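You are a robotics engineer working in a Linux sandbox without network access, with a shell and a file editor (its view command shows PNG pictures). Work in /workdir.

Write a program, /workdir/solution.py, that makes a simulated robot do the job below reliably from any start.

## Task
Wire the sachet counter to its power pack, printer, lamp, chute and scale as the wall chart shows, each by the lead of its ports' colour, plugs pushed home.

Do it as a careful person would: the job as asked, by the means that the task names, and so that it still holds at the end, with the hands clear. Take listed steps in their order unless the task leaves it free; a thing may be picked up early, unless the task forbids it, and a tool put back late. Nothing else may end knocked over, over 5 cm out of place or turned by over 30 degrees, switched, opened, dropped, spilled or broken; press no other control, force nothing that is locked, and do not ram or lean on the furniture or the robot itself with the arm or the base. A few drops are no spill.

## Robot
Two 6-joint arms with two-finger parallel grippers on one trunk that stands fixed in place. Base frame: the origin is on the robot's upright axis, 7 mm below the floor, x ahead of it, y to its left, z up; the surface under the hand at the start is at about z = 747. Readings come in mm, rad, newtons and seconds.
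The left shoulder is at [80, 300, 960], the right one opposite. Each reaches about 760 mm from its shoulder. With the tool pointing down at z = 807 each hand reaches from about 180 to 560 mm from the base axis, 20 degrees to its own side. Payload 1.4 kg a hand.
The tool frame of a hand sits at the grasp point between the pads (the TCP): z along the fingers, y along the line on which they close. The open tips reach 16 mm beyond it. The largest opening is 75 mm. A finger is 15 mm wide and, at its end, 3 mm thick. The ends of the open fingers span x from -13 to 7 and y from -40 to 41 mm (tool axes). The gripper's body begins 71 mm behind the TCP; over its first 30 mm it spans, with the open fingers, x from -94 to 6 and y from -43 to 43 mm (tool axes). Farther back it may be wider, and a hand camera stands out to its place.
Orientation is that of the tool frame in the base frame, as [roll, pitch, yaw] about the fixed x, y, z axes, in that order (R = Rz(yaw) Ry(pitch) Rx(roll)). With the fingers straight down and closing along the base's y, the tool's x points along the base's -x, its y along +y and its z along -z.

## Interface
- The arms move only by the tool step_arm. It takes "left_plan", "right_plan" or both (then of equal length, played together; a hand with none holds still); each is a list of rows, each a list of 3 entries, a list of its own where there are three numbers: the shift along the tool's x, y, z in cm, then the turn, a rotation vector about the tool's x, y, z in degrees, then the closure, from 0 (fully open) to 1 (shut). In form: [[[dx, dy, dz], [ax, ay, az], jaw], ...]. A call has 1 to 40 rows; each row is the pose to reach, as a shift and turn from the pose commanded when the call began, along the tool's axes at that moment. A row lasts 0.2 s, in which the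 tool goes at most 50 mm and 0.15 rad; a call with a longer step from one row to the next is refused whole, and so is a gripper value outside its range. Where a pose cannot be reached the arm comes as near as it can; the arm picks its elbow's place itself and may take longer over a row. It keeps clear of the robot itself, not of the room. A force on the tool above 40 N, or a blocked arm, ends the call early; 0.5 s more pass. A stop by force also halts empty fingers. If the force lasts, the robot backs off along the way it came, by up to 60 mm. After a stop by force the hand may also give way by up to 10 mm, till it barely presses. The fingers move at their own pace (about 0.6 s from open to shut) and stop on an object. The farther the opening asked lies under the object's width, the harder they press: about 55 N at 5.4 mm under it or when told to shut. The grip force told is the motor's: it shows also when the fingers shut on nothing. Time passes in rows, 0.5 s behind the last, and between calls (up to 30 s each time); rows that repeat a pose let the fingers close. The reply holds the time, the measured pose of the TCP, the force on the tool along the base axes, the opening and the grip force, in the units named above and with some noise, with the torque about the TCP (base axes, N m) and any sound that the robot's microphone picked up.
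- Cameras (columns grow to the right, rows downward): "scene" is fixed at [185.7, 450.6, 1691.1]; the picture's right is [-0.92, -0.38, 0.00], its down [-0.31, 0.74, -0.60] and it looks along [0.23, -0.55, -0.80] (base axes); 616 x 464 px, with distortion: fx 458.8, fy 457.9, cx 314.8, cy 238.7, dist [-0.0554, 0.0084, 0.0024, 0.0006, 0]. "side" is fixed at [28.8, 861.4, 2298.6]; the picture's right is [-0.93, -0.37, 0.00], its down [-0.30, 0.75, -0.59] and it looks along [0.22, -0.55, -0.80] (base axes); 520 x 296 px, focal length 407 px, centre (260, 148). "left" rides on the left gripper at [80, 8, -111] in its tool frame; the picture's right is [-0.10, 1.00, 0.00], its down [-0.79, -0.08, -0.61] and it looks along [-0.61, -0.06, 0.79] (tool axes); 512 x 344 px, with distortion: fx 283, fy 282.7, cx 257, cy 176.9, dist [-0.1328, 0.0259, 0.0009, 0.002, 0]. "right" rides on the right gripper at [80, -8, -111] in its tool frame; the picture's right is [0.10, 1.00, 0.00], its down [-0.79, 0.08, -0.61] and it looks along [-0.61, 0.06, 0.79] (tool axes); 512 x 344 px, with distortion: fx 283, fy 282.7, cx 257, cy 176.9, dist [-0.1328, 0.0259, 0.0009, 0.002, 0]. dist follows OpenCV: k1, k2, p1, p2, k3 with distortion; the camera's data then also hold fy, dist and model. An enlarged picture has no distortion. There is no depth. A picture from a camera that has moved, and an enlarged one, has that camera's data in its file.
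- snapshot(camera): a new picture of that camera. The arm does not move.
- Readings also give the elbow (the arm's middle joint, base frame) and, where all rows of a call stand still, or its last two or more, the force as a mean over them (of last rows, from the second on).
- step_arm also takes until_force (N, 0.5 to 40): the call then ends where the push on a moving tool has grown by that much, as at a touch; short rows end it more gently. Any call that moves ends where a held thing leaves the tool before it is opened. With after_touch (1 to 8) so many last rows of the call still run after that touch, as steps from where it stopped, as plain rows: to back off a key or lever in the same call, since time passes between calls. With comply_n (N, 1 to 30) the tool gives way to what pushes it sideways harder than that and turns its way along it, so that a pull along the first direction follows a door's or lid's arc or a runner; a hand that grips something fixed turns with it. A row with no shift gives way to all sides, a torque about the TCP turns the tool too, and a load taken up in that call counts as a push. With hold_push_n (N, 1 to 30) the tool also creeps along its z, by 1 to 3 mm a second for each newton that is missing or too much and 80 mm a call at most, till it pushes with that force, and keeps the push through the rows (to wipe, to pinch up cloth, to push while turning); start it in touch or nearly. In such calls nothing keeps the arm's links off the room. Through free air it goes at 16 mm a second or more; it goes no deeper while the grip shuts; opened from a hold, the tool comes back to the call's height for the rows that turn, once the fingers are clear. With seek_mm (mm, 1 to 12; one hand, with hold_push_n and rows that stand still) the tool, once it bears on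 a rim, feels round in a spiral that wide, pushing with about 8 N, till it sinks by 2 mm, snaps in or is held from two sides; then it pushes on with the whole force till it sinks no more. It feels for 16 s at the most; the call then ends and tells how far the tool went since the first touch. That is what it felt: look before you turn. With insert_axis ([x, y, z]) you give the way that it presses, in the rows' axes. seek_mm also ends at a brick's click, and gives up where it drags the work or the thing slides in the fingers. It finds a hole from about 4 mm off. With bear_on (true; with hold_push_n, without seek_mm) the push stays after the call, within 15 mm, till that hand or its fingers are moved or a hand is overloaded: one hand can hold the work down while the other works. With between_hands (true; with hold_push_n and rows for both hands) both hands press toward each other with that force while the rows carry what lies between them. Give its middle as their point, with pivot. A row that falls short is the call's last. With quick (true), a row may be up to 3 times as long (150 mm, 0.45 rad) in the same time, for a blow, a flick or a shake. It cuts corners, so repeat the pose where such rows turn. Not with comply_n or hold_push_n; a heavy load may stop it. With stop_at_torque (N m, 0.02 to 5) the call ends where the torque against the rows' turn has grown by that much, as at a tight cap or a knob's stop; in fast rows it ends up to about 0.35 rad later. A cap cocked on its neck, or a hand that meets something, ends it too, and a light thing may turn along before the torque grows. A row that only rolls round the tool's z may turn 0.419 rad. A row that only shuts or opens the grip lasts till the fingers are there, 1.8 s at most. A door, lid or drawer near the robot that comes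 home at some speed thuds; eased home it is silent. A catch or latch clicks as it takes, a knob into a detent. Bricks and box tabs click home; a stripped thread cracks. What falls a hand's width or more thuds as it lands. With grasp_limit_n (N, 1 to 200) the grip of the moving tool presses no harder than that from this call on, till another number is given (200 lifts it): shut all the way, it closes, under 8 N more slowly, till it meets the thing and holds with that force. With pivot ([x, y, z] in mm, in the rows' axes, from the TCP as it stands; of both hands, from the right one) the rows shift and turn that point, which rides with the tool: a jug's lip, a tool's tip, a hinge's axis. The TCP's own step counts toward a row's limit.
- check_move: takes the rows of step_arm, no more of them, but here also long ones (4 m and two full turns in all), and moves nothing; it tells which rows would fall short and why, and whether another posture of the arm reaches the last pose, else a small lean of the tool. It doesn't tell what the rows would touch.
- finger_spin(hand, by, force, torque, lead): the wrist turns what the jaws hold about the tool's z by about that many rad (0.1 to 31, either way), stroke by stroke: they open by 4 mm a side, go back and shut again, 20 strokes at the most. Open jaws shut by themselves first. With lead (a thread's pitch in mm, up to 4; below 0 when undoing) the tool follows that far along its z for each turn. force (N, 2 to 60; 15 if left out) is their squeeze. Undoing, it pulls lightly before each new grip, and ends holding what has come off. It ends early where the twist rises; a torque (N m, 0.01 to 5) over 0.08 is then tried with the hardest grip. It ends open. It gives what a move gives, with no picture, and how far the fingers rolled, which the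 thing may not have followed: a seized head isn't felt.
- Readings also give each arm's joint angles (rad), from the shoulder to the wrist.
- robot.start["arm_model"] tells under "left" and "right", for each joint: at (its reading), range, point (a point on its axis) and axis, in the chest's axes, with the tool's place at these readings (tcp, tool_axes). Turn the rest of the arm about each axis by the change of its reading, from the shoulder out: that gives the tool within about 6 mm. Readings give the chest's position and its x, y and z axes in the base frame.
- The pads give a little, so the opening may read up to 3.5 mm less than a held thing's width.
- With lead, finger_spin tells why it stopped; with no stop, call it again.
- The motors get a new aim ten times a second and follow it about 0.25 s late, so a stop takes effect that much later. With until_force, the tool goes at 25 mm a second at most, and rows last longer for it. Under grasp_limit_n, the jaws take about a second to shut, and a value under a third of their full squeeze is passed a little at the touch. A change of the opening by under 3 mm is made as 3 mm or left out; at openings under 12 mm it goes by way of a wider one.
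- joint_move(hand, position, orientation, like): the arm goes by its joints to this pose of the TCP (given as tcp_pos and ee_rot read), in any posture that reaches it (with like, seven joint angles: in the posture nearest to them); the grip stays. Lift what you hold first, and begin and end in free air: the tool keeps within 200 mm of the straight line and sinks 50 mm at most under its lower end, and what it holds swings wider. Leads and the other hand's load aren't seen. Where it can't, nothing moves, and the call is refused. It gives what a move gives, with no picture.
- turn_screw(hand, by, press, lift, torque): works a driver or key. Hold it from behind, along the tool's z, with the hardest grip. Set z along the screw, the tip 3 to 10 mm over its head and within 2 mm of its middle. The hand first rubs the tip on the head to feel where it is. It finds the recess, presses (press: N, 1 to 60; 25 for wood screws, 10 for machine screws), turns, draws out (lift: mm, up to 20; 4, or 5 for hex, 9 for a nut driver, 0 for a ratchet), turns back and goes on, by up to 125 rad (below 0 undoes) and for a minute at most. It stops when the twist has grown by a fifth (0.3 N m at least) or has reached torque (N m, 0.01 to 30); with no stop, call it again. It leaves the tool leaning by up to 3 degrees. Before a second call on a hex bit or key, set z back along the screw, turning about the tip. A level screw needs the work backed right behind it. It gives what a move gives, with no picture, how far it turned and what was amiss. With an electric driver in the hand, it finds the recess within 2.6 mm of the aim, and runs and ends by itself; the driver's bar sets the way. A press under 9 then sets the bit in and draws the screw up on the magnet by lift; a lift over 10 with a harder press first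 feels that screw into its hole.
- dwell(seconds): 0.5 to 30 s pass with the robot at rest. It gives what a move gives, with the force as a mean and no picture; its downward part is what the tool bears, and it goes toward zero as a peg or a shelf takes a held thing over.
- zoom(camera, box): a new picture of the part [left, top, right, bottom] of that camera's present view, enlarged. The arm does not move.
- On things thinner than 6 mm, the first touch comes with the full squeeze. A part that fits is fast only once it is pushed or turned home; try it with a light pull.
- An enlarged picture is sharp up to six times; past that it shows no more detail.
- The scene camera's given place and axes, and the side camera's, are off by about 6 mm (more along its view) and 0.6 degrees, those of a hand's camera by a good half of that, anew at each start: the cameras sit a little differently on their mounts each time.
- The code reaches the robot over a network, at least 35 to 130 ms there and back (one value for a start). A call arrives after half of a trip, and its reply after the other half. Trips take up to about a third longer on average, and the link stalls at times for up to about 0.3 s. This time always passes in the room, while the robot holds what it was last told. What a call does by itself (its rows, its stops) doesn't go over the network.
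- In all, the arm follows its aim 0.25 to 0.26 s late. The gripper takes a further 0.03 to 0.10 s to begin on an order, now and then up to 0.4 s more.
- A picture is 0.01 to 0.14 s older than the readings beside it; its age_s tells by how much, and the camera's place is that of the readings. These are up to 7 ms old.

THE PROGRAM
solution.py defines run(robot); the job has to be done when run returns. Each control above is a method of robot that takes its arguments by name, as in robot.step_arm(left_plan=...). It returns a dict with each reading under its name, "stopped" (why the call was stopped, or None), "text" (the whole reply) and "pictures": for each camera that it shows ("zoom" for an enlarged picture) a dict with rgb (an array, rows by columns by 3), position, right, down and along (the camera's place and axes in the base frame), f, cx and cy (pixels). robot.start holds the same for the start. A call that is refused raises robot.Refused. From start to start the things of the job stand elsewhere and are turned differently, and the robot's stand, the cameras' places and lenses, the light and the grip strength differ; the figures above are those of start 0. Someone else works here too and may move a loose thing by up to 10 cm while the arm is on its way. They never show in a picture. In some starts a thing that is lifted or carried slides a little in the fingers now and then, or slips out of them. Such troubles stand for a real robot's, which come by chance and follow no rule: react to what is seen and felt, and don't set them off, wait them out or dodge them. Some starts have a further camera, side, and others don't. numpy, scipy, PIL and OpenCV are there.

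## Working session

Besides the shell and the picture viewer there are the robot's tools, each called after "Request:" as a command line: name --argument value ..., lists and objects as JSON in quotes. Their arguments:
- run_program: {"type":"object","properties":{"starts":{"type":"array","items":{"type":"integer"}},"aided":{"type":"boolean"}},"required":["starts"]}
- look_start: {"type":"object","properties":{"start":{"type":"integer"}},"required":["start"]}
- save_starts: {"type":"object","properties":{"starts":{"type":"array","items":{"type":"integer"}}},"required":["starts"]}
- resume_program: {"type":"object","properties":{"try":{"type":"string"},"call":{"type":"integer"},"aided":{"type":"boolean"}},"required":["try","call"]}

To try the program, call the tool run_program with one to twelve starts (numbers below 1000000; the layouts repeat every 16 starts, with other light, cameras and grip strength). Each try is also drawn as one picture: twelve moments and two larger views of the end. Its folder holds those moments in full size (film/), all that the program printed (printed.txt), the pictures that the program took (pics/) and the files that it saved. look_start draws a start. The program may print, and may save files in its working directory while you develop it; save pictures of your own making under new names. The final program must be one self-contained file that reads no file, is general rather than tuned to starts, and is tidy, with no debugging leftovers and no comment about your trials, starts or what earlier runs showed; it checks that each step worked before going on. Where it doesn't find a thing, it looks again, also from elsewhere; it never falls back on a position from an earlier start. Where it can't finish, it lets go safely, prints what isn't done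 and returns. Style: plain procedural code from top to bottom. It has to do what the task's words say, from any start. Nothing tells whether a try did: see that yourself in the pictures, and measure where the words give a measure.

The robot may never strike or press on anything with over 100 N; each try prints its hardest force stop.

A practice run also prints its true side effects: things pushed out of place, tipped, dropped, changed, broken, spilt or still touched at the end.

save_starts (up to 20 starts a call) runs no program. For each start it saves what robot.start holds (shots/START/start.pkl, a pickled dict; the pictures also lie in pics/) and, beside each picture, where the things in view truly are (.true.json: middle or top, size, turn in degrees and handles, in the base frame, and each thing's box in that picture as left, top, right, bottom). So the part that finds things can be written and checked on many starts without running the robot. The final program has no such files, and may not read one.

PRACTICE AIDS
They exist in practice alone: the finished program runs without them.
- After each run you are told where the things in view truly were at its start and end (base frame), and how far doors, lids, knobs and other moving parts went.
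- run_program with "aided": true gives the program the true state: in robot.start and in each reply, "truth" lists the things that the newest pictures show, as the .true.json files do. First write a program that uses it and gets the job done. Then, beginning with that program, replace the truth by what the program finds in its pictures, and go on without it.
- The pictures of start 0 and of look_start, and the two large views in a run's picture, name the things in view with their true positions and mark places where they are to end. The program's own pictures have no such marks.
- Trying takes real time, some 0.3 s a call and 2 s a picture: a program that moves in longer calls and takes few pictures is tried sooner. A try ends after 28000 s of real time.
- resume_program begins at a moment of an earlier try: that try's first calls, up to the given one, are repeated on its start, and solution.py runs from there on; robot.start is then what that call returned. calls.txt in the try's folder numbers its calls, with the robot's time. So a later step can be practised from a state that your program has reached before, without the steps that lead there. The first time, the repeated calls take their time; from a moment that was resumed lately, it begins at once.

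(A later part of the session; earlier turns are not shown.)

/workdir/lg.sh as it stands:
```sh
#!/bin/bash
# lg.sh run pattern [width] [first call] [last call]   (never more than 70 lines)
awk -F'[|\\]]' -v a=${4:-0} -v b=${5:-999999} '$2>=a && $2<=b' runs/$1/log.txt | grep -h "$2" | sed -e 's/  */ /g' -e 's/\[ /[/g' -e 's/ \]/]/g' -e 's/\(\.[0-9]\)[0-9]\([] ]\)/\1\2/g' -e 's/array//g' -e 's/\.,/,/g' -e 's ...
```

```bash
cd /workdir; cat src/f_plan.py
```

```text
# ---------------------------------------------------------------- choosing the next move

def survey(first):
    """Pictures of the whole table, from both hands in turn and from other places each time."""
    views = []
    for hand in sorted(SIDE, key=lambda hand: hand != first):
        make_way_for(hand)
        y = 200 * SIDE[hand] - 10 + 35 * np.sin(2.4 * S["surveys"])
        near = [tool(0, pitch, [x, y, 195]) for pitch in (-12, 0, 15) for x in range(-280, -150, 10)]
        near = [T for T in near if apply(bench_in_base(S["cal"]) @ T, camera_mount(hand)[:3, 3])[0] > TRUNK_FRONT + 10]
        far = [tool(0, pitch, [-160, y, 195]) for pitch in (0, 10, 20)]
        for poses in (far, near) if hand == first else (near, far):
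            travel(hand, best_pose(hand, poses))
            if S["opening"][hand] and set_fingers(hand, 0.0) > EMPTY:
                raise Trouble("a lead hangs in the %s hand" % hand)
            views += [look(hand, box) for box in ((0, 0, 300, 202), (212, 0, 512, 202))]
    S["surveys"] += 1
    return views


def on_table(places):
    return np.c_[places, np.full(len(places), TABLE + 5)]


def loose_ends(colour, layers, clouds):
    """The ends of a lead that are still to be plugged in. Adds the lead's hidden parts to its cloud."""
    ports = sorted((port for port in range(10) if COLOURS[port % 5] == colour), key=lambda port: port_place(port)[1])
    free = [port for port in ports if port not in S["plugged"]]
    if not free or len(clouds[colour]) < 30:
        return []
    seen = [next((near for near in S["sighted"] if np.linalg.norm(near[:2, 3] - plug[:2, 3]) < 10), plug)
            for plug in find_plugs(layers, clouds, colour)[:4]]
    middle, readings = clouds[colour][len(clouds[colour]) // 2, :2], []
    for plugs in itertools.combinations(seen, min(len(seen), len(free))):
        known = [plug[:2, 3] for plug in plugs] + [cord_start(port)[:2] for port in ports if port not in free]
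        readings.append((list(plugs), trace(clouds[colour], *(known or [trace(clouds[colour], middle)[-1]]))))
    plugs, line = max(readings, key=lambda reading: min(STEP * len(reading[1]), 0.7 * LEAD))
    hidden = max(0.0, LEAD - STEP * len(line) - BODY * (2 - len(free))) * len(known[:1])
    lines = [line, line[::-1]] if plugs else [line[::-1], line]
    ends = [{"colour": colour, "plug": plug, "line": line, "hidden": hidden * (plug is None)}
            for plug, line, _ in zip(plugs + [None, None], lines, free)]
    for end, port in zip(sorted(ends, key=lambda end: end["line"][0, 1]), free):
        end["port"] = port
    clouds[colour] = np.concatenate([clouds[colour], on_table(line), *[on_table(apply(plug, solid)[:, :2]) for plug in plugs for solid in plug_solids(colour)]])
    return ends


def inside(places):
    """How far places are from the table's edges."""
    return np.min([to_edge(places), places[..., 0] - MAP_CORNER[0], places[..., 1] - MAP_CORNER[1]], axis=0)


def openness(places):
    """How far places are from the table's edges and from under the robot's trunk."""
    ahead = apply(bench_in_base(S["cal"]), on_table(places))[:, 0] - TRUNK_FRONT - 30
    return np.min([inside(places), ahead, places[:, 1] - MAP_CORNER[1] - 50], axis=0)


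def plan_spots():
    """A grid of places and headings for laying a plug down, and how surely each hand can take it there."""
    grid = np.stack(np.meshgrid(np.arange(-230.0, -35, 20), np.arange(-460.0, 401, 25), np.arange(-180.0, 180, 20), indexing="ij"), -1)
    S["spots"], S["handy"] = grid.reshape(-1, 3), {}
    for hand in SIDE:
        able = [room_at(hand, lying(*spot) @ plugging_grip(), 29.0) > 6 for spot in S["spots"]]
        surely = uniform_filter(np.reshape(able, grid.shape[:3]) * 1.0, 3, mode=["nearest", "nearest", "wrap"]).ravel()
        S["handy"][hand] = NearestNDInterpolator(S["spots"], surely * (1 + np.array(able)) / 2)


def direction(headings):
    return np.c_[np.cos(np.radians(headings)), np.sin(np.radians(headings))]


def dragged(line, held, plugged, shifts, turns):
    """How a lead comes to lie when its point number held is shifted and turned in each of these ways and let go.

    The lead is a chain of springy links that rubs on the table; points are complex numbers here.
    """
    nodes, shifts, turns = line @ [1, 1j], shifts @ [[1], [1j]], np.radians(turns)[:, None]
    order, links = np.arange(len(nodes)), np.diff(nodes)
    chain, bends = np.tri(len(nodes), len(links), -1), np.diff(np.eye(len(links) + 2)[2:], axis=0)
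    springs = SPRING * bends.T * np.where(order[:-2], 1, 50) @ bends
    friction = np.select([order < 2, order >= len(nodes) - 2], [PLUG_DRAG, 1e4 if plugged else PLUG_DRAG], 1)
    start = np.r_[line[0], np.unwrap(np.angle(links))]
    state, now, speed = start + 0 * turns, nodes + 0 * turns, 0 * turns
    for share in np.arange(1, 29) / 20:
        gripped = np.isin(order - held, (0, 1)) & (share <= 1)
        weight = 1e4 * gripped + friction * (np.abs(order - held) / 36 if share <= 1 else 1) / (speed + 0.6)
        miss = gripped * (now - nodes[held] - share * shifts - (nodes - nodes[held]) * np.exp(1j * share * turns))
        J = np.dstack([np.ones(now.shape), np.full(now.shape, 1j), 1j * chain * np.diff(now)[:, None]])
        weighted = J.conj().transpose(0, 2, 1) * weight[:, None]
        pull = (weighted @ miss[..., None]).real + ((state - SET * start) @ springs)[..., None]
        step = np.linalg.solve((weighted @ J).real + springs, pull)[..., 0]
        state = state - step / np.maximum(1, np.abs(step[:, 2:]).max(1, keepdims=True) / 0.3)
        after = state[:, :2] @ [[1], [1j]] + np.abs(links) * np.exp(1j * state[:, 2:]) @ chain.T
        now, speed = after, np.abs(after - now)
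    return np.dstack([now.real, now.imag])


def hazard(lines, port):
    """What speaks against these lies of a lead: near the table's edge or the devices, out of reach, kinked or curled."""
    bends = wrap(np.diff(bearing(np.diff(lines, axis=1))))
    curl = bends.sum(1) * np.sign(port_place(port)[1] - port_place((port + 5) % 10)[1])
    one, other = np.triu_indices(lines.shape[1], 7)
    apart = np.linalg.norm(lines[:, one] - lines[:, other], axis=2).min(1, initial=50)
    return (3 * np.maximum(0, 45 - inside(lines[:, [0, -1]])).sum(1) + np.maximum(0, 25 - inside(lines).min(1))
            + 0.5 * np.maximum(0, 50 - openness(lines[:, -1])) + 0.2 * np.maximum(0, lines[..., 0].max(1) + 40)
            + 0.3 * np.maximum(0, np.abs(bends).max(1) - 25) + 0.2 * np.maximum(0, np.abs(curl - 75) - 125) + 0.8 * (50 - apart))


def carry(end, behind, thing, places, headings):
    """The cost of carrying a lead to these places, and the spots where its plug then comes to lie."""
    line, tether, turns = end["line"][::3], tether_of(end["colour"], behind), wrap(headings - heading_of(thing))
    cost = (np.linalg.norm(places - thing[:2, 3], axis=1) / 100) ** 2 + np.abs(turns) * behind / 1000
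    if tether:
        cost += 1000 * (np.linalg.norm(places - tether[0][:2], axis=1) > tether[1])
    if len(line) < 5:
        return cost, np.c_[places, headings]
    lines = dragged(line, round((behind - end["hidden"]) / 3 / STEP), bool(tether), places - thing[:2, 3], turns)
    headings = bearing(lines[:, 0] - lines[:, 1])
    cost += np.maximum(0, hazard(lines, end["port"]) - hazard(line[None], end["port"]) / 2)
    return cost, np.c_[lines[:, 0] + end["hidden"] * direction(headings), headings]


def detour(colour, places):
    """How far places lie to the left or right of both ports of a lead."""
    right, left = sorted(port_place(port)[1] for port in range(10) if COLOURS[port % 5] == colour)
    return np.maximum(places[:, 1] - left, right - places[:, 1])


def crossings(end, layers, clouds):
    """For each lead that lies over this one, how far behind the plug it does so."""
    along = np.arange(0, max(1, STEP * (len(end["line"]) - 1) - HANG / 2 * len(ports_of(end["colour"]))))
    line = np.array([np.interp(along, STEP * np.arange(len(end["line"])), part) for part in end["line"].T]).T
    shown, over = sample(layers[end["colour"]], line - MAP_CORNER), {}
    for other in COLOURS:
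        if other != end["colour"] and len(clouds[other]):
            apart, nearest = cKDTree(clouds[other][:, :2]).query(line)
            hanging = (clouds[other][nearest, 2] > TABLE + 12) | (len(ports_of(other)) == 2)
            under = (apart < 3) & (hanging | (shown < 0.4 * np.median(shown)))
            if under.any():
                over[other] = along[under] + end["hidden"]
    return over


def beyond(start, places, points):
    """How far the straight ways from start to these places go past a cloud of points."""
    first = np.full(90, np.inf)
    for spread in (-3, 0, 3):
        np.minimum.at(first, np.int32((bearing(points - start) + spread) % 360 // 4) % 90, np.linalg.norm(points - start, axis=1))
    return np.linalg.norm(places - start, axis=1) - first[np.int32(bearing(places - start) % 360 // 4) % 90]


def tangle_cost(end, behind, start, places, clouds):
    """What speaks against carrying a lead that lies under others: it lifts them, or hooks round them."""
    cost = np.zeros(len(places))
    for other, along in end["over"].items():
        finished, points = len(ports_of(other)) == 2, clouds[other][:, :2]
        cost += max(0, 130 - np.abs(along - behind).min()) * (0.1 if finished else 0.2)
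        cost += 3 * max(0, 60 - to_edge(points).min()) * (not ports_of(other))
        if along.max() > behind:
            for outside, weight in ((-np.inf, 6), (25, 30), (75, 120)) if finished else ((-np.inf, 35),):
                cost += weight * np.clip(beyond(start, places, points[detour(end["colour"], points) > outside]) / 50, 0, 1)
    return cost


def tried_cost(colour, kind, places):
    earlier = [place for other, done, place in S["tried"] if (other, done) == (colour, kind)]
    return 14 * np.exp(-(cdist(places, np.reshape(earlier, (-1, 2))) / 35) ** 2).sum(1)


def plug_moves(end, clouds):
    """The ways to plug this end in as it lies."""
    colour, plug, goal, moves = end["colour"], end["plug"], cord_start(end["port"])[None, :2], []
    way = min(60, carry(end, 0, plug, goal, np.zeros(1))[0][0]) + tangle_cost(end, 0, plug[:2, 3], goal, clouds)[0]
    for (rank, hand), skew in itertools.product(enumerate(hands_for(end["port"])), SKEWS):
        grip = plugging_grip(skew)
        free = free_room(colour, plug, 0, grip, clouds)
        room = min(room_at(hand, above(plug @ grip, height), opening_for(colour, 0, grip)) for height in (0, LIFT / 2, LIFT))
        if room > 5 and free > 2.5:
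            cost = way + 150 * (end["port"] in S["on edge"]) + 2 * rank + 0.25 * abs(skew) + 0.5 * max(0, 14 - room) + max(0, 7 - free)
            cost += tried_cost(colour, "plug", [plug[:2, 3]])[0]
            moves.append(dict(end, hand=hand, thing=plug, behind=0, grip=grip, skew=skew, target=None, cost=cost))
    return moves


def steep_grips(end, clouds):
    """The ways to take this end from above, by its plug or by its cord: for each hand and turn, the best."""
    colour, line = end["colour"], end["line"]
    things = [(0, end["plug"])] + [(STEP * k + end["hidden"], cord_at(clouds[colour], line[k], bearing(line[k - 2] - line[k + 2])))
                                   for k in range(9, len(line) - 14, 3)]
    for behind, thing in things:
        if thing is None or openness(thing[None, :2, 3])[0] < (-25 if to_edge(thing[:2, 3]) > 12 else np.inf):
            continue
        opening, best = opening_for(colour, behind), {}
        around = dict(clouds, own=on_table(line[np.abs(STEP * np.arange(len(line)) + end["hidden"] - behind) > 60]))
        for flip, (pitch, roll) in itertools.product((0, 180), TILTS[:4] if end["port"] in S["on edge"] else TILTS):
            along = -10 * np.sin(np.radians(pitch)) * (-1 if flip else 1)
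            grip = shifted(grip_pose(pitch, along, roll, flip, CORD if behind else RADIUS, opening), y=roll / (7 if behind else 22))
            free = free_room(colour, thing, behind, grip, around)
            for hand in SIDE if free > 2.5 else []:
                room = min(room_at(hand, above(thing @ grip, height), opening) for height in (0, LIFT))
                cost = 0.1 * abs(pitch) + 0.2 * abs(roll) + 0.5 * max(0, 16 - room) + max(0, 7 - free)
                cost += tried_cost(colour, "take", [thing[:2, 3]])[0]
                if behind:
                    cost += 6 + 0.04 * behind + 0.9 * abs(roll) + 0.8 * max(0, pitch - 20)
                    cost += 0.2 * max(0, behind + HANG + 40 - LEAD) * len(ports_of(colour)) + 60 * (end["port"] in S["on edge"])
                if room > 4 and cost < best.get((hand, flip), {"cost": np.inf})["cost"]:
                    best[hand, flip] = dict(end, hand=hand, thing=thing, behind=behind, grip=grip, cost=cost)
        if best:
            yield list(best.values())


def spot_costs(end, clouds, spots):
    """How badly each spot suits this end's plug."""
    colour, places, ahead = end["colour"], spots[:, :2], direction(spots[:, 2])
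    others = cKDTree(np.concatenate([clouds[other][:, :2] for other in clouds if other != colour]))
    clear = np.min([others.query(places + along * ahead)[0] + bonus for along, bonus in ((-40, 10), (-15, 0), (5, 0), (25, 5))], axis=0)
    cost = 30 * (1 - np.max([S["handy"][hand](spots) for hand in hands_for(end["port"])], axis=0))
    cost += np.maximum(0, 36 - clear) + np.maximum(0, 40 - openness(places)) + np.maximum(0, places[:, 0] + 70)
    for other in COLOURS:
        if len(ports_of(other)) == 2:
            outside = detour(colour, clouds[other])
            cost += 40 * (detour(colour, places) > outside[outside > 75].min(initial=np.inf) - 20)
    return cost + tried_cost(colour, "lay", places) + 0.02 * np.linalg.norm(places - cord_start(end["port"])[:2], axis=1)


def shift_moves(end, clouds, limit):
    """The ways to lay this end down elsewhere that cost less than limit. A rough guess picks those worth working out."""
    headings, line, suits, moves = S["spots"][:, 2], end["line"], spot_costs(end, clouds, S["spots"]), []
    for grips in steep_grips(end, clouds):
        behind, thing = grips[0]["behind"], grips[0]["thing"]
        tipping = end["port"] in S["on edge"] and not behind
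        tip = pose(turn("x", TIP * (-1) ** (S["surveys"] // 2)), [0, 0, 9]) if tipping else np.eye(4)
        places = S["spots"][:, :2] - behind * direction(headings)
        base = 12 + np.maximum(0, 20 - openness(places)) + 1000 * (np.abs(wrap(headings - heading_of(thing))) > 120)
        base += np.maximum(tangle_cost(end, behind, thing[:2, 3], places, clouds),
                           tangle_cost(end, behind, line[0], cord_start(end["port"])[None, :2], clouds))
        to_plug = line[0] - places
        trailing = np.abs(wrap(headings - bearing(to_plug))) + np.maximum(0, behind - end["hidden"] + 30 - np.linalg.norm(to_plug, axis=1))
        rough = base + suits + max(0, behind - 35) * trailing / 400 + 0.08 * np.linalg.norm(places - thing[:2, 3], axis=1)
        picks = [pick for pick in np.argsort(rough)[:500] if min(move["cost"] for move in grips) + rough[pick] < limit + 25]
        if not picks:
            continue
        cost, landed = carry(end, behind, thing, places[picks], headings[picks])
        cost += base[picks] + spot_costs(end, clouds, landed)
        for move, best in itertools.product(grips, np.argsort(cost)):
            target = lying(*places[picks[best]], headings[picks[best]], CORD if behind else RADIUS) @ tip
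            if (move["cost"] + cost[best] < limit
                    and all(room_at(move["hand"], above(target @ move["grip"], height), 29.0) > 12 for height in (0, LIFT))
                    and free_room(end["colour"], target, behind, move["grip"], clouds) > 0):
                limit = move["cost"] + cost[best]
                moves.append(dict(move, target=target, landed=landed[best], tipping=tipping, cost=limit))
    return moves


def next_move(ends, layers, clouds):
    """The best move. Leads on top come first, and those near the devices, as the others will hang over them."""
    best = {"cost": np.inf}
    seated = [apply(seat(port), solid) for port in S["plugged"] for solid in plug_solids(COLOURS[port % 5])[:2]]
    clouds = dict(clouds, seated=np.concatenate(seated + [np.zeros((0, 3))]))
    for end in ends:
        end["over"], out = crossings(end, layers, clouds), -end["line"][:, 0].mean()
        end["depth"] = 0.7 * out + 0.2 * min(out, 110) + 40 * sum(not ports_of(other) for other in end["over"])
    for end in ends:
        begun = ports_of(end["colour"]) or any(colour == end["colour"] for colour, _, _ in S["tried"][-1:])
        waiting = 80 + end["depth"] - min(other["depth"] for other in ends if not ports_of(other["colour"]) or other is end)
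        end["turn"] = (0 if begun else waiting) + 20 * (end["port"] < 5 and not ports_of(end["colour"]))
        end["turn"] += 10 * max(0, sum(colour == end["colour"] for colour, _, _ in S["tried"]) - 36)
    for end in sorted(ends, key=lambda end: end["turn"]):
        moves = plug_moves(end, clouds) if end["plug"] is not None else []
        limit = min([best["cost"] - end["turn"]] + [move["cost"] for move in moves])
        if limit > 12:
            moves += shift_moves(end, clouds, limit)
        dev_print("  end", end["colour"], end["port"], end["line"][0].round(), end["plug"] is not None, round(end["hidden"]), {c: (int(a.min()), int(a.max())) for c, a in end["over"].items()}, round(end["turn"]), [(m["hand"][0], m["behind"], m["target"] is None, round(m["cost"])) for m in moves[-2:]])  # DEV
        best = min([best] + [dict(move, cost=move["cost"] + end["turn"]) for move in moves], key=lambda move: move["cost"])
    return best if "hand" in best else None


# ---------------------------------------------------------------- the job

def do_next_move():
    """Looks the table over and makes the move that helps most. A try that fails is remembered twice."""
    views = survey(min(SIDE, key=is_parked))
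    if "spots" not in S:
        find_edge(views)
        plan_spots()
    layers, clouds = make_map(views)
    ends = [end for colour in COLOURS for end in loose_ends(colour, layers, clouds)]
    move = next_move(ends, layers, clouds)
    dev_move(views, clouds, ends, move)  # DEV
    S["idle"] = 0 if move else S["idle"] + 1
    if move is None:
        raise Trouble("no lead can be taken as it lies")
    make_way_for(move["hand"])
    if move["target"] is None:
        S["tried"] += [(move["colour"], "plug", move["thing"][:2, 3])] * 2
        plug_in(move["hand"], move["port"], take_plug(move))
    else:
        S["tried"] += [(move["colour"], "lay", move["landed"][:2])]
        S["tried"] += [(move["colour"], "take", move["thing"][:2, 3])] * 2
        shift_lead(move)
        if move["tipping"]:
            S["on edge"].discard(move["port"])
    S["tried"].pop()


def attempt(step, *arguments):
    """Runs a step. If it fails, says why and brings the hands back to a safe state."""
    try:
        return step(*arguments)
    except (Trouble, S["robot"].Refused) as trouble:
        print("Setback:", trouble)
        dev_print("TROUBLE", trouble)  # DEV
        for hand in SIDE:
            let_go(hand)
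    return None


def wire_up():
    """Makes moves till all plugs are in or nothing more helps. Then looks at them all, and gives those that are home."""
    for _ in range(MOVES - S["surveys"]):
        while S["suspect"]:
            attempt(check_port, S["suspect"].pop())
        if len(S["plugged"]) == 10 or S["idle"] == 5:
            break
        attempt(do_next_move)
    return [port for port in sorted(S["plugged"], key=lambda port: port_place(port)[1]) if attempt(check_port, port)]


def run(robot):
    home = []
    try:
        get_ready(robot)
        for _ in range(3):
            home = wire_up()
            if len(home) == 10 and not S["suspect"]:
                break
        for hand in SIDE:
            S["opening"][hand] = OPEN
            attempt(park, hand)
    except (Trouble, robot.Refused) as trouble:
        print("Giving up:", trouble)
    for port in sorted(set(range(10)) - set(home)):
        print("Not done: the %s plug is not seen home in the %s." % (COLOURS[port % 5], DEVICES[port - 5] if port > 4 else "counter"))
    print("%d of 10 plugs are home." % len(home))
    dev_end(home)  # DEV
```

```bash
cd /workdir; cat src/d_see.py; cat mp.py t22.py | head -80
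```

```text
# ---------------------------------------------------------------- finding the plugs

def lying(x, y, heading, radius=RADIUS):
    """The pose of a plug, or of a piece of cord, that lies on the table."""
    return pose(turn("z", np.radians(heading)), [x, y, TABLE + radius])


def heading_of(plug):
    return bearing(plug[:2, 0])


def seat(port):
    """The pose of a plug that is home in this port."""
    return pose(np.eye(3), port_place(port) - [BODY, 0, 0])


def cord_start(port):
    """Where the cord leaves a plug that is home in this port."""
    return port_place(port) - [2 * BODY + BOOT, 0, 0]


def ring(x, half_y, half_z, radius):
    angles = np.radians(np.arange(5, 360, 10))
    c, s = np.cos(angles), np.sin(angles)
    return np.c_[0 * c + x, (half_y - radius) * np.sign(c) + radius * c, (half_z - radius) * np.sign(s) + radius * s]


def plug_solids(colour):
    """The body, the boot and the pin of a plug, each as its rear ring followed by its front ring."""
    half, (thin, thick) = WIDTH[colour] / 2, BOOT_RADII
    section = (half, RADIUS, RADIUS if half == RADIUS else CORNER)
    return [np.r_[ring(-BODY, *section), ring(BODY, *section)],
            np.r_[ring(-BODY - BOOT, thin, thin, thin), ring(-BODY, thick, thick, thick)],
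            np.r_[ring(BODY, *PIN_SECTION[colour]), ring(BODY + PIN[colour] - 1, *PIN_SECTION[colour])]]


def map_grid():
    x, y = np.meshgrid(np.arange(MAP_CORNER[0], -3), np.arange(MAP_CORNER[1], -MAP_CORNER[1]))
    return np.dstack([x, y, 0 * x + TABLE + 5])


def to_edge(points):
    """How far points lie inside the table's slanting front edge."""
    return S["edge"][2] - np.asarray(points)[..., :2] @ S["edge"][:2]


def top_view(view, grid):
    """A view as seen from above: its log ratio to the bare table nearby, what is seen and what is bare."""
    pixels, eye = project(view, view["camera"], grid), view["camera"][:3, 3]
    share = (eye[2] + S["cal"][3] - TRUNK_MIDDLE - TRUNK_HALF) / (eye[2] - grid[0, 0, 2])
    past_trunk = apply(bench_in_base(S["cal"]), eye + max(share, 0.0) * (grid - eye))[..., 0] > TRUNK_FRONT + 5
    seen = (sample(view["free"], pixels) > 0.99) & past_trunk & (to_edge(grid) > 6)
    if seen.sum() < 2000:
        raise Trouble("the %s camera does not see the table" % view["hand"])
    shade = np.log(sample(cv2.GaussianBlur(view["image"], (0, 0), 0.7), pixels) + 4)
    shade = (shade - np.median(shade[seen], axis=0)) * seen[..., None]
    grey = shade.mean(2)
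    level = cv2.medianBlur(np.uint8(np.clip(128 + 100 * grey, 0, 255)), 61) / 100 - 1.28
    bare = np.uint8(seen & (np.ptp(cv2.blur(shade, (3, 3)), axis=2) < 0.1) & (np.abs(grey - level) < 0.1) & (level > -0.7))
    bare = cv2.morphologyEx(cv2.medianBlur(bare, 3), cv2.MORPH_OPEN, disc(4))
    weight = np.float32(bare * (np.abs(grey - level) < 0.06))
    ground = cv2.GaussianBlur(shade * weight[..., None], (0, 0), 14) / (cv2.GaussianBlur(weight, (0, 0), 14) + 1e-4)[..., None]
    return shade, ground, seen, bare


def find_edge(views):
    """Fits a line to where the bare table ends at the front left."""
    grid = map_grid()
    _, _, seen, bare = (np.sum(part, axis=0) for part in zip(*[top_view(view, grid) for view in views]))
    left, lines = (grid[..., 1] > 2 * PORT_PITCH) & (seen > 0), []
    for angle in np.radians(np.arange(0, 60, 0.5)):
        normal = np.array([-np.cos(angle), np.sin(angle)])
        votes = np.bincount(np.int32(grid[left][:, :2] @ normal), bare[left] / seen[left] - 0.5)
        step = np.correlate(np.pad(votes, 25), np.repeat([1, -1], 25))
        lines.append((step.max(), *normal, np.argmax(step)))
    S["edge"] = np.array(max(lines)[1:])
    dev_print("edge", max(lines))  # DEV


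def raised(points, eye, colour):
    """Moves points of the top view up their lines of sight, to where a plugged cord hangs."""
    ports = [port_place(port)[:2] for port in ports_of(colour)]
    true = points
    for _ in range(3 * bool(ports)):
        out = np.clip((cdist(true[:, :2], ports).min(1) - 2 * BODY - BOOT) / HANG, 0, 1)
        true = points + (eye - points) * (-points[:, 2] * (1 - out) ** 3 * (1 + 3 * out) / (eye[2] - points[:, 2]))[:, None]
    return true


def solid_parts(mask, sure):
    """The patches of a mask that hold enough sure points."""
    labels = cv2.connectedComponents(np.uint8(mask))[1]
    return mask & (np.bincount(labels.ravel(), sure.ravel())[labels] > 30)


def map_sheet(view, grid):
    """How much each point of a top view looks like each lead, where the leads are, and how well it is seen."""
    shade, ground, seen, _ = top_view(view, grid)
    seated = [apply(seat(port), solid) for port in S["plugged"] for solid in plug_solids(COLOURS[port % 5])[:2]]
    weights = (grid[..., 0] > WEIGHTS[0]) & (grid[..., 1] > port_place(5)[1] + WEIGHTS[1])
    loose = seen & ~weights & (sample(cover(view, view["camera"], seated, 3), project(view, view["camera"], grid)) == 0)
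    grey = shade.mean(2)
    dark = cv2.morphologyEx(np.where(seen, grey, -3), cv2.MORPH_CLOSE, disc(14)) - grey
    ridge, light = (grey - cv2.morphologyEx(np.where(seen, grey, 3), cv2.MORPH_OPEN, disc(size)) for size in (4, 16))
    r, g, b = rgb = np.moveaxis(shade - ground, -1, 0)
    layers = {"black": np.minimum(-rgb.max(0), dark + 0.1), "white": np.minimum(rgb.min(0), light) + np.minimum(0.6 * ridge, 0.09),
              "yellow": np.minimum(r, g) - b, "red": r - np.maximum(g, b), "blue": b - (r + 2 * g) / 3}
    redder = layers["red"] > layers["yellow"]
    layers.update(red=layers["red"] * redder, yellow=layers["yellow"] * ~redder)
    layers = {colour: np.float32(layer / CONTRAST[colour] * loose) for colour, layer in layers.items()}
    masks = {colour: (layer > np.maximum(0.4, 0.5 * cv2.dilate(layer, disc(3)))) & (grid[..., 0] < -9) for colour, layer in layers.items()}
    masks["black"] &= layers["black"] > 0.7
    masks["white"] &= (ridge > 0.08) | (layers["white"] > 0.75)
    masks = {colour: solid_parts(mask, layers[colour] > (1.0 if colour == "black" else 0.45)) for colour, mask in masks.items()}
    inner = np.minimum(cv2.distanceTransform(np.uint8(seen), cv2.DIST_L2, 3), 30)
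    return layers, masks, inner / np.linalg.norm(grid - view["camera"][:3, 3], axis=2) ** 2


def make_map(views):
    """For each colour, how much each square mm of the table looks like that lead, and the lead's points."""
    grid, layers, clouds = map_grid(), {}, {}
    sheets, masks, worths = zip(*[map_sheet(view, grid) for view in views])
    best = np.max(worths, axis=0)
    for colour in COLOURS:
        layers[colour] = np.max([sheet[colour] * (worth == best) for sheet, worth in zip(sheets, worths)], axis=0)
        points = np.concatenate([raised(grid[mask[colour] & (worth > 0.8 * best)], view["camera"][:3, 3], colour)
                                 for view, mask, worth in zip(views, masks, worths)])
        clouds[colour] = np.unique(np.round(points / 2) * 2, axis=0)
    return layers, clouds


def trace(cloud, start, end=None):
    """The middle line of a lead in steps of STEP mm, from start to end, or as far as it is seen."""
    points = np.r_[[start], np.unique(cloud[:, :2], axis=0), [start if end is None else end]]
    spans = cdist(points, points)
    cost, before = dijkstra(np.where(spans < 200, 0.1 + spans + spans ** 2 / 3, 0), indices=0, return_predecessors=True)
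    before, followed = np.maximum(before, 0), np.zeros(len(points))
    for point in np.argsort(cost):
        span = spans[point, before[point]]
        followed[point] = followed[before[point]] + min(span, 10 - span)
    chain = [np.argmax(followed) if end is None else len(points) - 1]
    while chain[0]:
        chain.insert(0, before[chain[0]])
    near = np.exp(-(spans[chain] / 6) ** 2)
    line = near @ points / near.sum(1, keepdims=True)
    run = np.r_[0, np.cumsum(np.linalg.norm(np.diff(line, axis=0), axis=1))]
    return np.array([np.interp(np.arange(0, run[-1] + 1, STEP), run, part) for part in line.T]).T


def cord_at(cloud, place, heading):
    """The pose of the piece of cord nearest to place that points about along heading, or None."""
    for reach in (12, 12, 12):
        points = cloud[np.linalg.norm(cloud[:, :2] - place, axis=1) < reach, :2]
        if len(points) < 8:
            return None
        place = points.mean(0)
    spreads, axes = np.linalg.eigh(np.cov(points.T))
    if spreads[0] > 2.6 ** 2 or spreads[1] < 5.5 ** 2:
        return None
    return lying(*place, heading + wrap(2 * (bearing(axes[:, 1]) - heading)) / 2, CORD)


def plug_pattern(colour, heading):
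    """Weights that add up to 1 over a plug with its cord and bare table around it. A pin may pass for white."""
    x, y = np.meshgrid(np.arange(-40, 41), np.arange(-40, 41))
    along, across, _ = np.moveaxis(np.dstack([x, y, 0 * x]) @ turn("z", np.radians(heading)), -1, 0)
    distance = box_distance(along, across, BODY, WIDTH[colour] / 2, 1)
    clear = (np.abs(along) > BODY + (11 if colour == "white" else 4)) & (np.abs(along) < BODY + 24)
    body = np.clip(-distance - 0.5, 0, 1)
    around = np.clip(3 - np.abs(distance - 4), 0, 1) * ((along > -BODY) | (np.abs(across) > 6))
    cord = np.clip(2.5 - np.abs(across), 0, 1) * clear * (along < 0)
    ahead = (np.abs(across) < 9) * clear * (along > 0)
    return np.float32(0.8 * body / body.sum() + 0.2 * cord / cord.sum() - 0.6 * around / around.sum() - 0.7 * ahead / ahead.sum())


def find_plugs(layers, clouds, colour):
    """The plugs of this colour on the map, the clearest first."""
    layer = np.pad(layers[colour], 52)
    bulk, found = cv2.blur(layer, (11, 11)), []
    patterns = [plug_pattern(colour, heading) for heading in range(0, 360, 5)]
    for _ in range(10):
        row, column = np.unravel_index(np.argmax(bulk), bulk.shape)
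        if bulk[row, column] < 0.5:
            break
        part = layer[row - 50:row + 51, column - 50:column + 51] / bulk[row, column]
        part = np.clip(3 * part - (1.5 if colour == "black" else 1.0), 0, 1)
        scores = np.array([cv2.matchTemplate(part, pattern, cv2.TM_CCORR) for pattern in patterns])
        step, dy, dx = np.unravel_index(np.argmax(scores), scores.shape)
        found.append((scores.max(), lying(*(np.array([column + dx, row + dy]) - 62 + MAP_CORNER), 5 * step)))
        cv2.circle(bulk, (int(column), int(row)), 14, 0, -1)
    plugs = []
    for score, plug in sorted(found, key=lambda entry: -entry[0]):
        if all(np.linalg.norm(plug[:2, 3] - other[:2, 3]) > 16 for other in plugs) and score > 0.5: dev_print("  plug", colour, plug[:2, 3], round(heading_of(plug)), score)  # DEV
        on_lead = np.sum(cdist(clouds[colour][:, :2], [plug[:2, 3]]) < 16) > 30
        if score > (0.71 if on_lead else 0.85) and all(np.linalg.norm(plug[:2, 3] - other[:2, 3]) > 26 for other in plugs):
            plugs.append(plug)
    return plugs


def plug_edges(colour, eye):
    """The edges of a plug that show from eye (in the plug's frame), as short pieces."""
    pieces = []
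    for part, solid in enumerate(plug_solids(colour)):
        rear, front = np.split(solid, 2)
        facing = np.sum(np.cross(np.roll(rear, -1, 0) - rear, front - rear) * (eye - rear), axis=1) > 0
        lines = [np.stack([rear, np.roll(rear, -1, 0)], 1)[facing | (eye[0] < rear[0, 0])],
                 np.stack([front, np.roll(front, -1, 0)], 1)[facing | (eye[0] > front[0, 0])],
                 np.stack([rear, front], 1)[facing != np.roll(facing, 1)]]
        for a, b in np.concatenate(lines):
            points = np.linspace(a, b, 2 + int(np.linalg.norm(b - a) / 1.5))
            pieces += [(part, *pair) for pair in zip(points, points[1:])]
    parts, starts, ends = map(np.array, zip(*pieces))
    rays = starts[:, None] + np.arange(1, 45)[:, None] * eye / np.linalg.norm(eye)
    inside = box_distance(rays[..., 1], rays[..., 2], WIDTH[colour] / 2, RADIUS, RADIUS) < 0
    shown = (parts == 0) | ~(inside & (np.abs(rays[..., 0]) < BODY)).any(1)
    return np.stack([starts, ends])[:, shown]


def edge_field(image):
    """The strength and the doubled direction of the edges in a picture, whatever their contrast."""
    dy, dx = np.gradient(cv2.GaussianBlur(np.log(image + 15), (0, 0), 1.6), axis=(0, 1))
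    energy = (dx * dx + dy * dy).sum(2)
    scale = cv2.GaussianBlur(energy, (0, 0), 4) + 4 * np.median(energy) + 1e-5
    return np.dstack([(dx * dx - dy * dy).sum(2), 2 * (dx * dy).sum(2)]) / scale[..., None]


def fit_plug(view, colour, guess, spread):
    """Fits the plug's edges to a view, and tells how well they match.

    spread is how far off the guess may be: roll, pitch and yaw in degrees, then x, y and z,
    all along the plug's own axes.
    """
    spread = np.r_[np.radians(spread[:3]), spread[3:]]
    field, random = edge_field(view["image"]), np.random.default_rng(0)
    trials, plug = 1.3 * random.normal(size=(3000, 6)), guess
    for blur in (0.9, 0.7, 0.5, 0.4, 0.3, 0.2, 0.2, 0.12, 0.12):
        turns = Rotation.from_rotvec(trials[:, :3] * spread[:3]).as_matrix()
        eye = apply(inv(plug), view["camera"][:3, 3])
        edges = plug_edges(colour, eye)[:, None] @ turns.transpose(0, 2, 1) + (trials[:, 3:] * spread[3:])[:, None]
        starts, ends = project(view, inv(guess) @ view["camera"], edges)
        sigma = blur * view["f"] / np.linalg.norm(eye)
        found = sample(cv2.GaussianBlur(field, (0, 0), sigma), (starts + ends) / 2) * np.hypot(1, sigma / 1.5)
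        u, v = np.moveaxis(ends - starts, -1, 0)
        length = np.hypot(u, v) + 1e-6
        match = (((v * v - u * u) * found[..., 0] - 2 * u * v * found[..., 1]) / length).sum(1) / length.sum(1)
        order = np.argsort((trials ** 2).sum(1) / 2 - 30 * match)
        best = trials[order[:40]]
        plug = guess @ nudge(np.eye(4), best[0] * spread)
        trials = np.r_[best, np.repeat(best, 25, 0) + random.normal(size=(1000, 40)) @ (best - best.mean(0)) / 10]
    dev_fit([view], colour, guess, plug, match[order[0]])  # DEV
    return plug, match[order[0]]


# mp.py run:n,n,...  -> maps (photo + clouds), cropped
import sys,cv2,numpy as np,glob,os
if os.path.exists('v/m.png'): os.remove('v/m.png')
ims=[]; both=os.environ.get('B','1')=='1'; sc=float(os.environ.get('SC','0.8'))
for a in sys.argv[1:]:
    r,ns=a.split(':'); fs=sorted(glob.glob(f'runs/{r}/dbg/*_map.jpg')); ids=[int(os.path.basename(f)[:4]) for f in fs]
    pick=[]
    for part in ns.split(','):
        if '-' in part: lo,hi=map(int,part.split('-')); pick+=[i for i,n in enumerate(ids) if lo<=n<=hi]
        else: pick.append(int(np.argmin(np.abs(np.array(ids)-int(part)))))
    for i in pick:
        im=cv2.imread(fs[i]); A,B=im[:,130:1010].copy(),im[:,1210:2090]
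        cv2.putText(A,'%s:%d'%(r.split('start')[1],ids[i]),(4,300),0,0.7,(0,255,255),2)
        ims+=[A,B] if both else [A]
while len(ims)%2: ims.append(ims[0]*0)
cv2.imwrite('v/m.png',cv2.resize(np.vstack([np.hstack(ims[i:i+2]) for i in range(0,len(ims),2)]),None,fx=sc,fy=sc,interpolation=cv2.INTER_AREA))
# show the close "again" views with their clouds
exec(open('off.py').read())
ims=[]
for a in sys.argv[1:]:
    r,ns=a.split(':'); L={s[0]:s for s in shots(r)}
    for n in map(int,ns.split(',')):
        v=load(L[n]); layers,clouds=make_map([v])
        QUIET[0]=True; P=[p for c in COLOURS for p in find_plugs(layers,clouds,c)]
        A,B=dev_map_image([v],clouds,P)
        m=B.sum(2)>0; ys,xs=np.nonzero(m); cy,cx=int(ys.mean()),int(xs.mean())
        A,B=[np.pad(i,((110,110),(110,110),(0,0)))[cy+20:cy+200,cx:cx+220] for i in (A,B)]
        im=cv2.resize(v['image'].astype(np.uint8)[::-1,::-1],(268,180),interpolation=cv2.INTER_AREA)
        ims.append(np.hstack([im,A,B])[:,:,::-1])
while len(ims)%2: ims.append(ims[0]*0)
cv2.imwrite('v/m.png',np.vstack([np.hstack(ims[i:i+2]) for i in range(0,len(ims),2)]))
```

```bash
cd /workdir; B=0 SC=0.7 python3 mp.py 032_start215:653,694,731,781,818,853,894,931,1004,1123; ./lg.sh 032_start215 "shut|laid" 120 | head -60
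```

```text
(no output)
```

View /workdir/v/m.png

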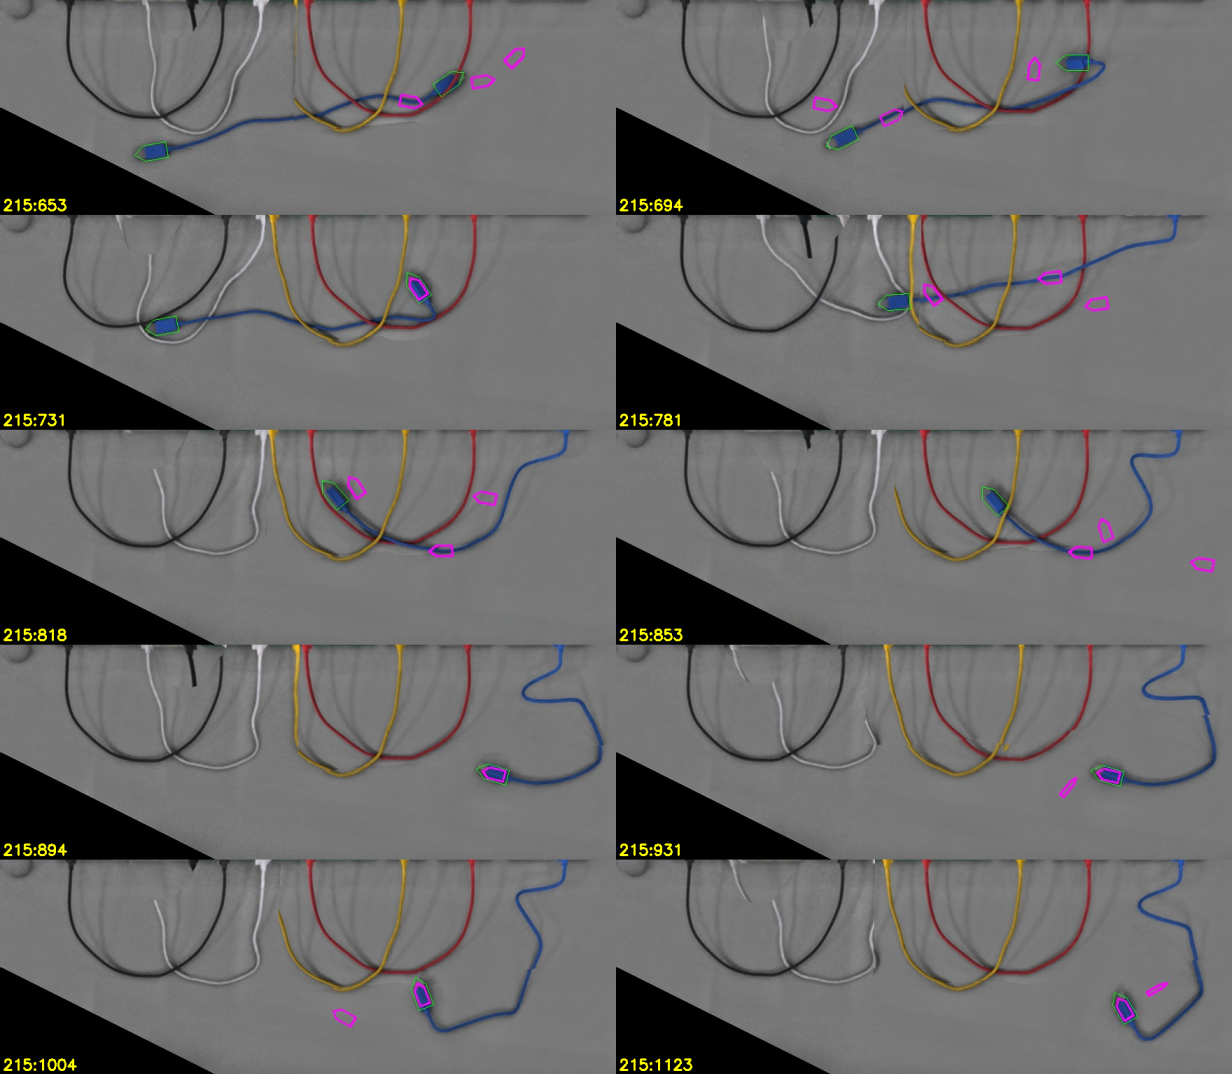

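```bash
cd /workdir; cat res.sh; cat src/dev.py; cat lg.sh; sed -n 905,940p runs/032_start215/calls.txt | cut -c1-100; ./mv.sh 024_start43 | cut -c1-120 | head -30
```

```text
#!/bin/bash
# res.sh folder n moves "python statements": build a solution that resumes
cat src/[a-f]_*.py src/dev.py > solution.py
cat >> solution.py <<F
def run(robot):
    dev_resume(robot, "$1", $2)
    $4
    for _ in range($3):
        if len(S["plugged"]) < 10: attempt(do_next_move)
    dev_end([])
F
import pickle, time, os
np.set_printoptions(precision=2, suppress=True, linewidth=200, legacy="1.25")
DEV = {"n": 0, "log": None}
def dev_print(*a):
    if DEV["log"] is None: DEV["log"] = open("log.txt", "a")
    print("[%s|%d]" % (S["reply"].get("t"), DEV["n"]), *[round(float(x), 2) if isinstance(x, (float, np.floating)) else x for x in a], file=DEV["log"], flush=True)
def dev_state():
    return {k: v for k, v in S.items() if k not in ("robot", "lens", "map")}
def dev_reply(r):
    DEV["n"] += 1
    extra = [l for l in r["text"].split("\n") if not l.startswith(("left_", "right_", "t:", "chest", "left joints", "right joints", "stops so far", "hardest"))]
    if extra: dev_print("   >>", extra)
    with open("replies.pkl", "ab") as f: pickle.dump((DEV["n"], dict(S["aim"]), {k: v for k, v in r.items() if k not in ("pictures", "text")}), f)
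def dev_picture(hand, picture):
    DEV["n"] += 1
    if not os.path.exists("lens.pkl"): pickle.dump(S["lens"], open("lens.pkl", "wb"))
    st = dev_state(); st["reply"] = {k: v for k, v in S["reply"].items() if k not in ("pictures", "text")}
    with open("shots.pkl", "ab") as f: pickle.dump((DEV["n"], hand, {k: v for k, v in picture.items() if k != "rgb"}, st), f)
def dev_truth(colour, near=None):
    ts = [t for t in S["reply"].get("truth") or [] if t["name"] == colour + " plug"]
    out = []
    for t in ts:
        heading = t["yaw"] + 90 - np.degrees(S["cal"][0])
        p = apply(inv(bench_in_base(S["cal"])), t["centre"]) - (PIN[colour] - BOOT) / 2 * np.array([np.cos(np.radians(heading)), np.sin(np.radians(heading)), 0])
        out.append(np.r_[p, wrap(heading), t["tilt"]])
    if near is not None and out: return min(out, key=lambda o: np.linalg.norm(o[:2] - near[:2]))
    return out
def dev_save(name, rgb):
    os.makedirs("dbg", exist_ok=True)
    cv2.imwrite("dbg/%04d_%s.jpg" % (DEV["n"], name), np.clip(rgb, 0, 255).astype(np.uint8)[:, :, ::-1], [cv2.IMWRITE_JPEG_QUALITY, 92])
def dev_map_image(views, clouds, plugs=(), lines=(), marks=()):
    grid = map_grid(); a = np.zeros(grid.shape); best = np.zeros(grid.shape[:2])
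    for view in views:
        shade, ground, seen, _ = top_view(view, grid)
        w = np.minimum(cv2.distanceTransform(np.uint8(seen), cv2.DIST_L2, 3), 30) / np.linalg.norm(grid - view["camera"][:3, 3], axis=2) ** 2
        a[w > best] = np.clip(120 * np.exp(shade - ground), 0, 255)[w > best]; best = np.maximum(best, w)
    b = np.ascontiguousarray(np.full(a.shape, 110.0) * (best > 0)[..., None]); a = np.ascontiguousarray(a)
    px = lambda p: np.round(np.asarray(p)[..., :2] - MAP_CORNER).astype(np.int32)
    for c, rgb in zip(COLOURS, [(0, 0, 0), (255, 255, 255), (255, 220, 0), (255, 0, 0), (0, 60, 255)]):
        for p in px(clouds[c]): b[max(p[1] - 1, 0):p[1] + 1, max(p[0] - 1, 0):p[0] + 1] = rgb
    for line in lines: cv2.polylines(b, [px(line)], False, (0, 255, 255), 1)
    shape = [[-16, 11, 0], [16, 11, 0], [30, 0, 0], [16, -11, 0], [-16, -11, 0]]
    for p in plugs: cv2.polylines(a, [px(apply(p, shape))], True, (0, 255, 0), 1)
    for p in marks: cv2.polylines(a, [px(apply(p, 0.7 * np.array(shape)))], True, (255, 0, 255), 2)
    return [np.ascontiguousarray(i.transpose(1, 0, 2)[::-1, ::-1]).astype(np.uint8) for i in (a, b)]
def dev_resume(robot, folder, n):
    with open("/workdir/runs/%s/shots.pkl" % folder, "rb") as f:
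        while True:
            k, hand, pic, st = pickle.load(f)
            if k > n: break
    assert k == n + 1
    S.clear(); S.update(st); S["robot"] = robot; S["reply"] = robot.start; DEV["n"] = n
    S["lens"] = pickle.load(open("/workdir/runs/%s/lens.pkl" % folder, "rb"))
def dev_overlay(view, colour, plugs):
    im = view["image"]; im = np.clip(255 * (im / np.percentile(im, 99)) ** 0.7, 0, 255).astype(np.uint8).copy()
    for plug, rgb in zip(plugs, [(0, 255, 0), (255, 0, 255)]):
        for p in project(view, view["camera"], apply(plug, plug_edges(colour, apply(inv(plug), view["camera"][:3, 3])).mean(0))):
            cv2.circle(im, tuple(int(round(x * 16)) for x in p), 16, rgb, -1, cv2.LINE_AA, 4)
    return im[::-1, ::-1].copy()
def dev_fit(views, colour, guess, plug, match):
    dev_print("  fit", colour, gap(inv(guess) @ plug, np.eye(4)) * [57.3, 57.3, 57.3, 1, 1, 1], match)
    dev_save("fit", np.hstack([dev_overlay(v, colour, [plug]) for v in views]))
def dev_check(hand, path, text):
    DEV["n"] += 1
    if "fall short" in text or DEV["n"] < 14: dev_print("   check", text[:200], [int(clearance(hand, q, 17)) for q in path])
def dev_move(views, clouds, ends, move):
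    marks = [] if move is None else [move["thing"]] + ([move["target"]] if move["target"] is not None else [])
    if move: dev_print("MOVE", move["hand"], move["colour"], move["port"], "behind", move["behind"], [np.r_[m[:2, 3], heading_of(m)].round() for m in marks], "grip", np.round(move["grip"][:3, 2], 1), round(move["cost"]), "s%d" % move["skew"] if move.get("skew") else "")
    DEV["map"] = np.hstack(dev_map_image(views, clouds, [e["plug"] for e in ends if e["plug"] is not None], [e["line"] for e in ends], marks + ([lying(*move["landed"])] if move and move["behind"] else [])))
    dev_save("map", DEV["map"])

import builtins
def print(*a, **k):
    first = a[0] if a and isinstance(a[0], str) else ""
    if first == "Setback:": DEV["setbacks"] = DEV.get("setbacks", 0) + 1
    elif not first.startswith("Not done") and "plugs are home" not in first: builtins.print(*a, **k)
def dev_end(home):
    builtins.print("home", len(home), "plugged", len(S["plugged"]), "setbacks", DEV.get("setbacks", 0))
#!/bin/bash
# lg.sh run pattern [width] [first call] [last call]   (never more than 70 lines)
awk -F'[|\\]]' -v a=${4:-0} -v b=${5:-999999} '$2>=a && $2<=b' runs/$1/log.txt | grep -h "$2" | sed -e 's/  */ /g' -e 's/\[ /[/g' -e 's/ \]/]/g' -e 's/\(\.[0-9]\)[0-9]\([] ]\)/\1\2/g' -e 's/array//g' -e 's/\.,/,/g' -e 's/^\[[0-9.]*|/[/' | cut -c1-${3:-150} | head -${N:-70}
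905 1071.0 s step_arm
906 1072.2 s step_arm
907 1073.4 s step_arm
908 1074.3 s step_arm
909 1075.5 s step_arm
910 1076.5 s step_arm
911 1077.9 s step_arm
912 1077.9 s check_move
913 1081.7 s step_arm
914 1083.1 s step_arm
915 1083.1 s zoom
916 1083.2 s zoom
917 1083.3 s check_move
918 1085.2 s step_arm
919 1085.3 s zoom
920 1085.4 s zoom
921 1085.5 s check_move
922 1090.0 s step_arm
923 1090.8 s step_arm
924 1090.8 s check_move
925 1092.8 s step_arm
926 1092.9 s zoom
927 1092.9 s zoom
928 1093.0 s check_move
929 1094.6 s step_arm
930 1094.6 s zoom
931 1094.7 s zoom
932 1098.4 s check_move
933 1100.4 s step_arm
934 1100.5 s check_move
935 1105.1 s step_arm
936 1105.1 s zoom
937 1107.3 s step_arm
938 1108.2 s step_arm
939 1109.8 s step_arm
940 1110.6 s step_arm

[100] r red 8 b0 -38,-314,-90>-130,-335,-20 102 
[135] r red 8 b0 -128,-340,-25 2 
[184] r red 3 b0 -52,3,50 11 s-24
[234] l white 6 b75 -77,142,135>-128,0,60 118  ! MISS white lead
[266] l white 6 b0 -61,189,30 1 
[324] l white 1 b150 -117,-30,-99>-96,163,-80 54 
[365] l white 1 b0 -74,19,-95 7 s24
[429] l black 5 b0 -156,269,75 84 
[488] r blue 9 b0 -162,-232,-90>-150,-385,-80 110 
[523] r blue 9 b0 -147,-388,-80 2 
[586] r blue 4 b180 -95,-163,88>-121,-337,80 87 
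[623] r blue 4 b180 -160,-301,78>-179,-362,100 45 
[660] r blue 4 b0 -89,-170,45 14 s-12 ! MISS blue lead
[696] r blue 4 b0 -77,-162,45 28  ! MISS blue lead
[733] l blue 4 b0 -79,-158,45>-170,-110,100 42 
[775] r blue 4 b0 -167,-104,90 8  ! MISS blue lead
[812] r blue 4 b0 -173,-105,90>-150,-60,-20 21 
[852] r blue 4 b0 -160,-55,40 41  ! MISS blue lead
[889] l blue 4 b0 -158,-57,40>-210,-60,140 55  ! left arm did not get through
[933] r blue 4 b0 -223,-65,80 46  ! MISS blue lead
[971] r blue 4 b0 -231,-61,80>-150,-35,-40 63 
[1016] r blue 4 b0 -161,-67,-30 76  ! MISS blue lead
[1059] r blue 4 b45 -195,-92,107>-198,-279,80 52 
[1101] l blue 4 b0 -228,-199,-45 18  ! blue plug is not where it was expected
[1133] r blue 4 b0 -226,-202,-45>-150,-335,40 29  ! MISS blue lead
[1169] r blue 4 b120 -218,-268,144>-131,-303,80 61  ! MISS blue lead
[1205] r blue 4 b0 -249,-189,-30>-210,-60,60 77 
[1247] r blue 4 b75 -220,-126,105>-172,-225,120 46 
[1288] r blue 4 b0 -186,-118,-20 32  ! MISS blue lead
```

```bash
cd /workdir; B=0 SC=0.7 python3 mp.py 032_start215:1048,1203,1356,1472,1656,1851; ls runs | grep -E "start43"
```

```text
024_start43
025_start43
026_start43
027_start43
```

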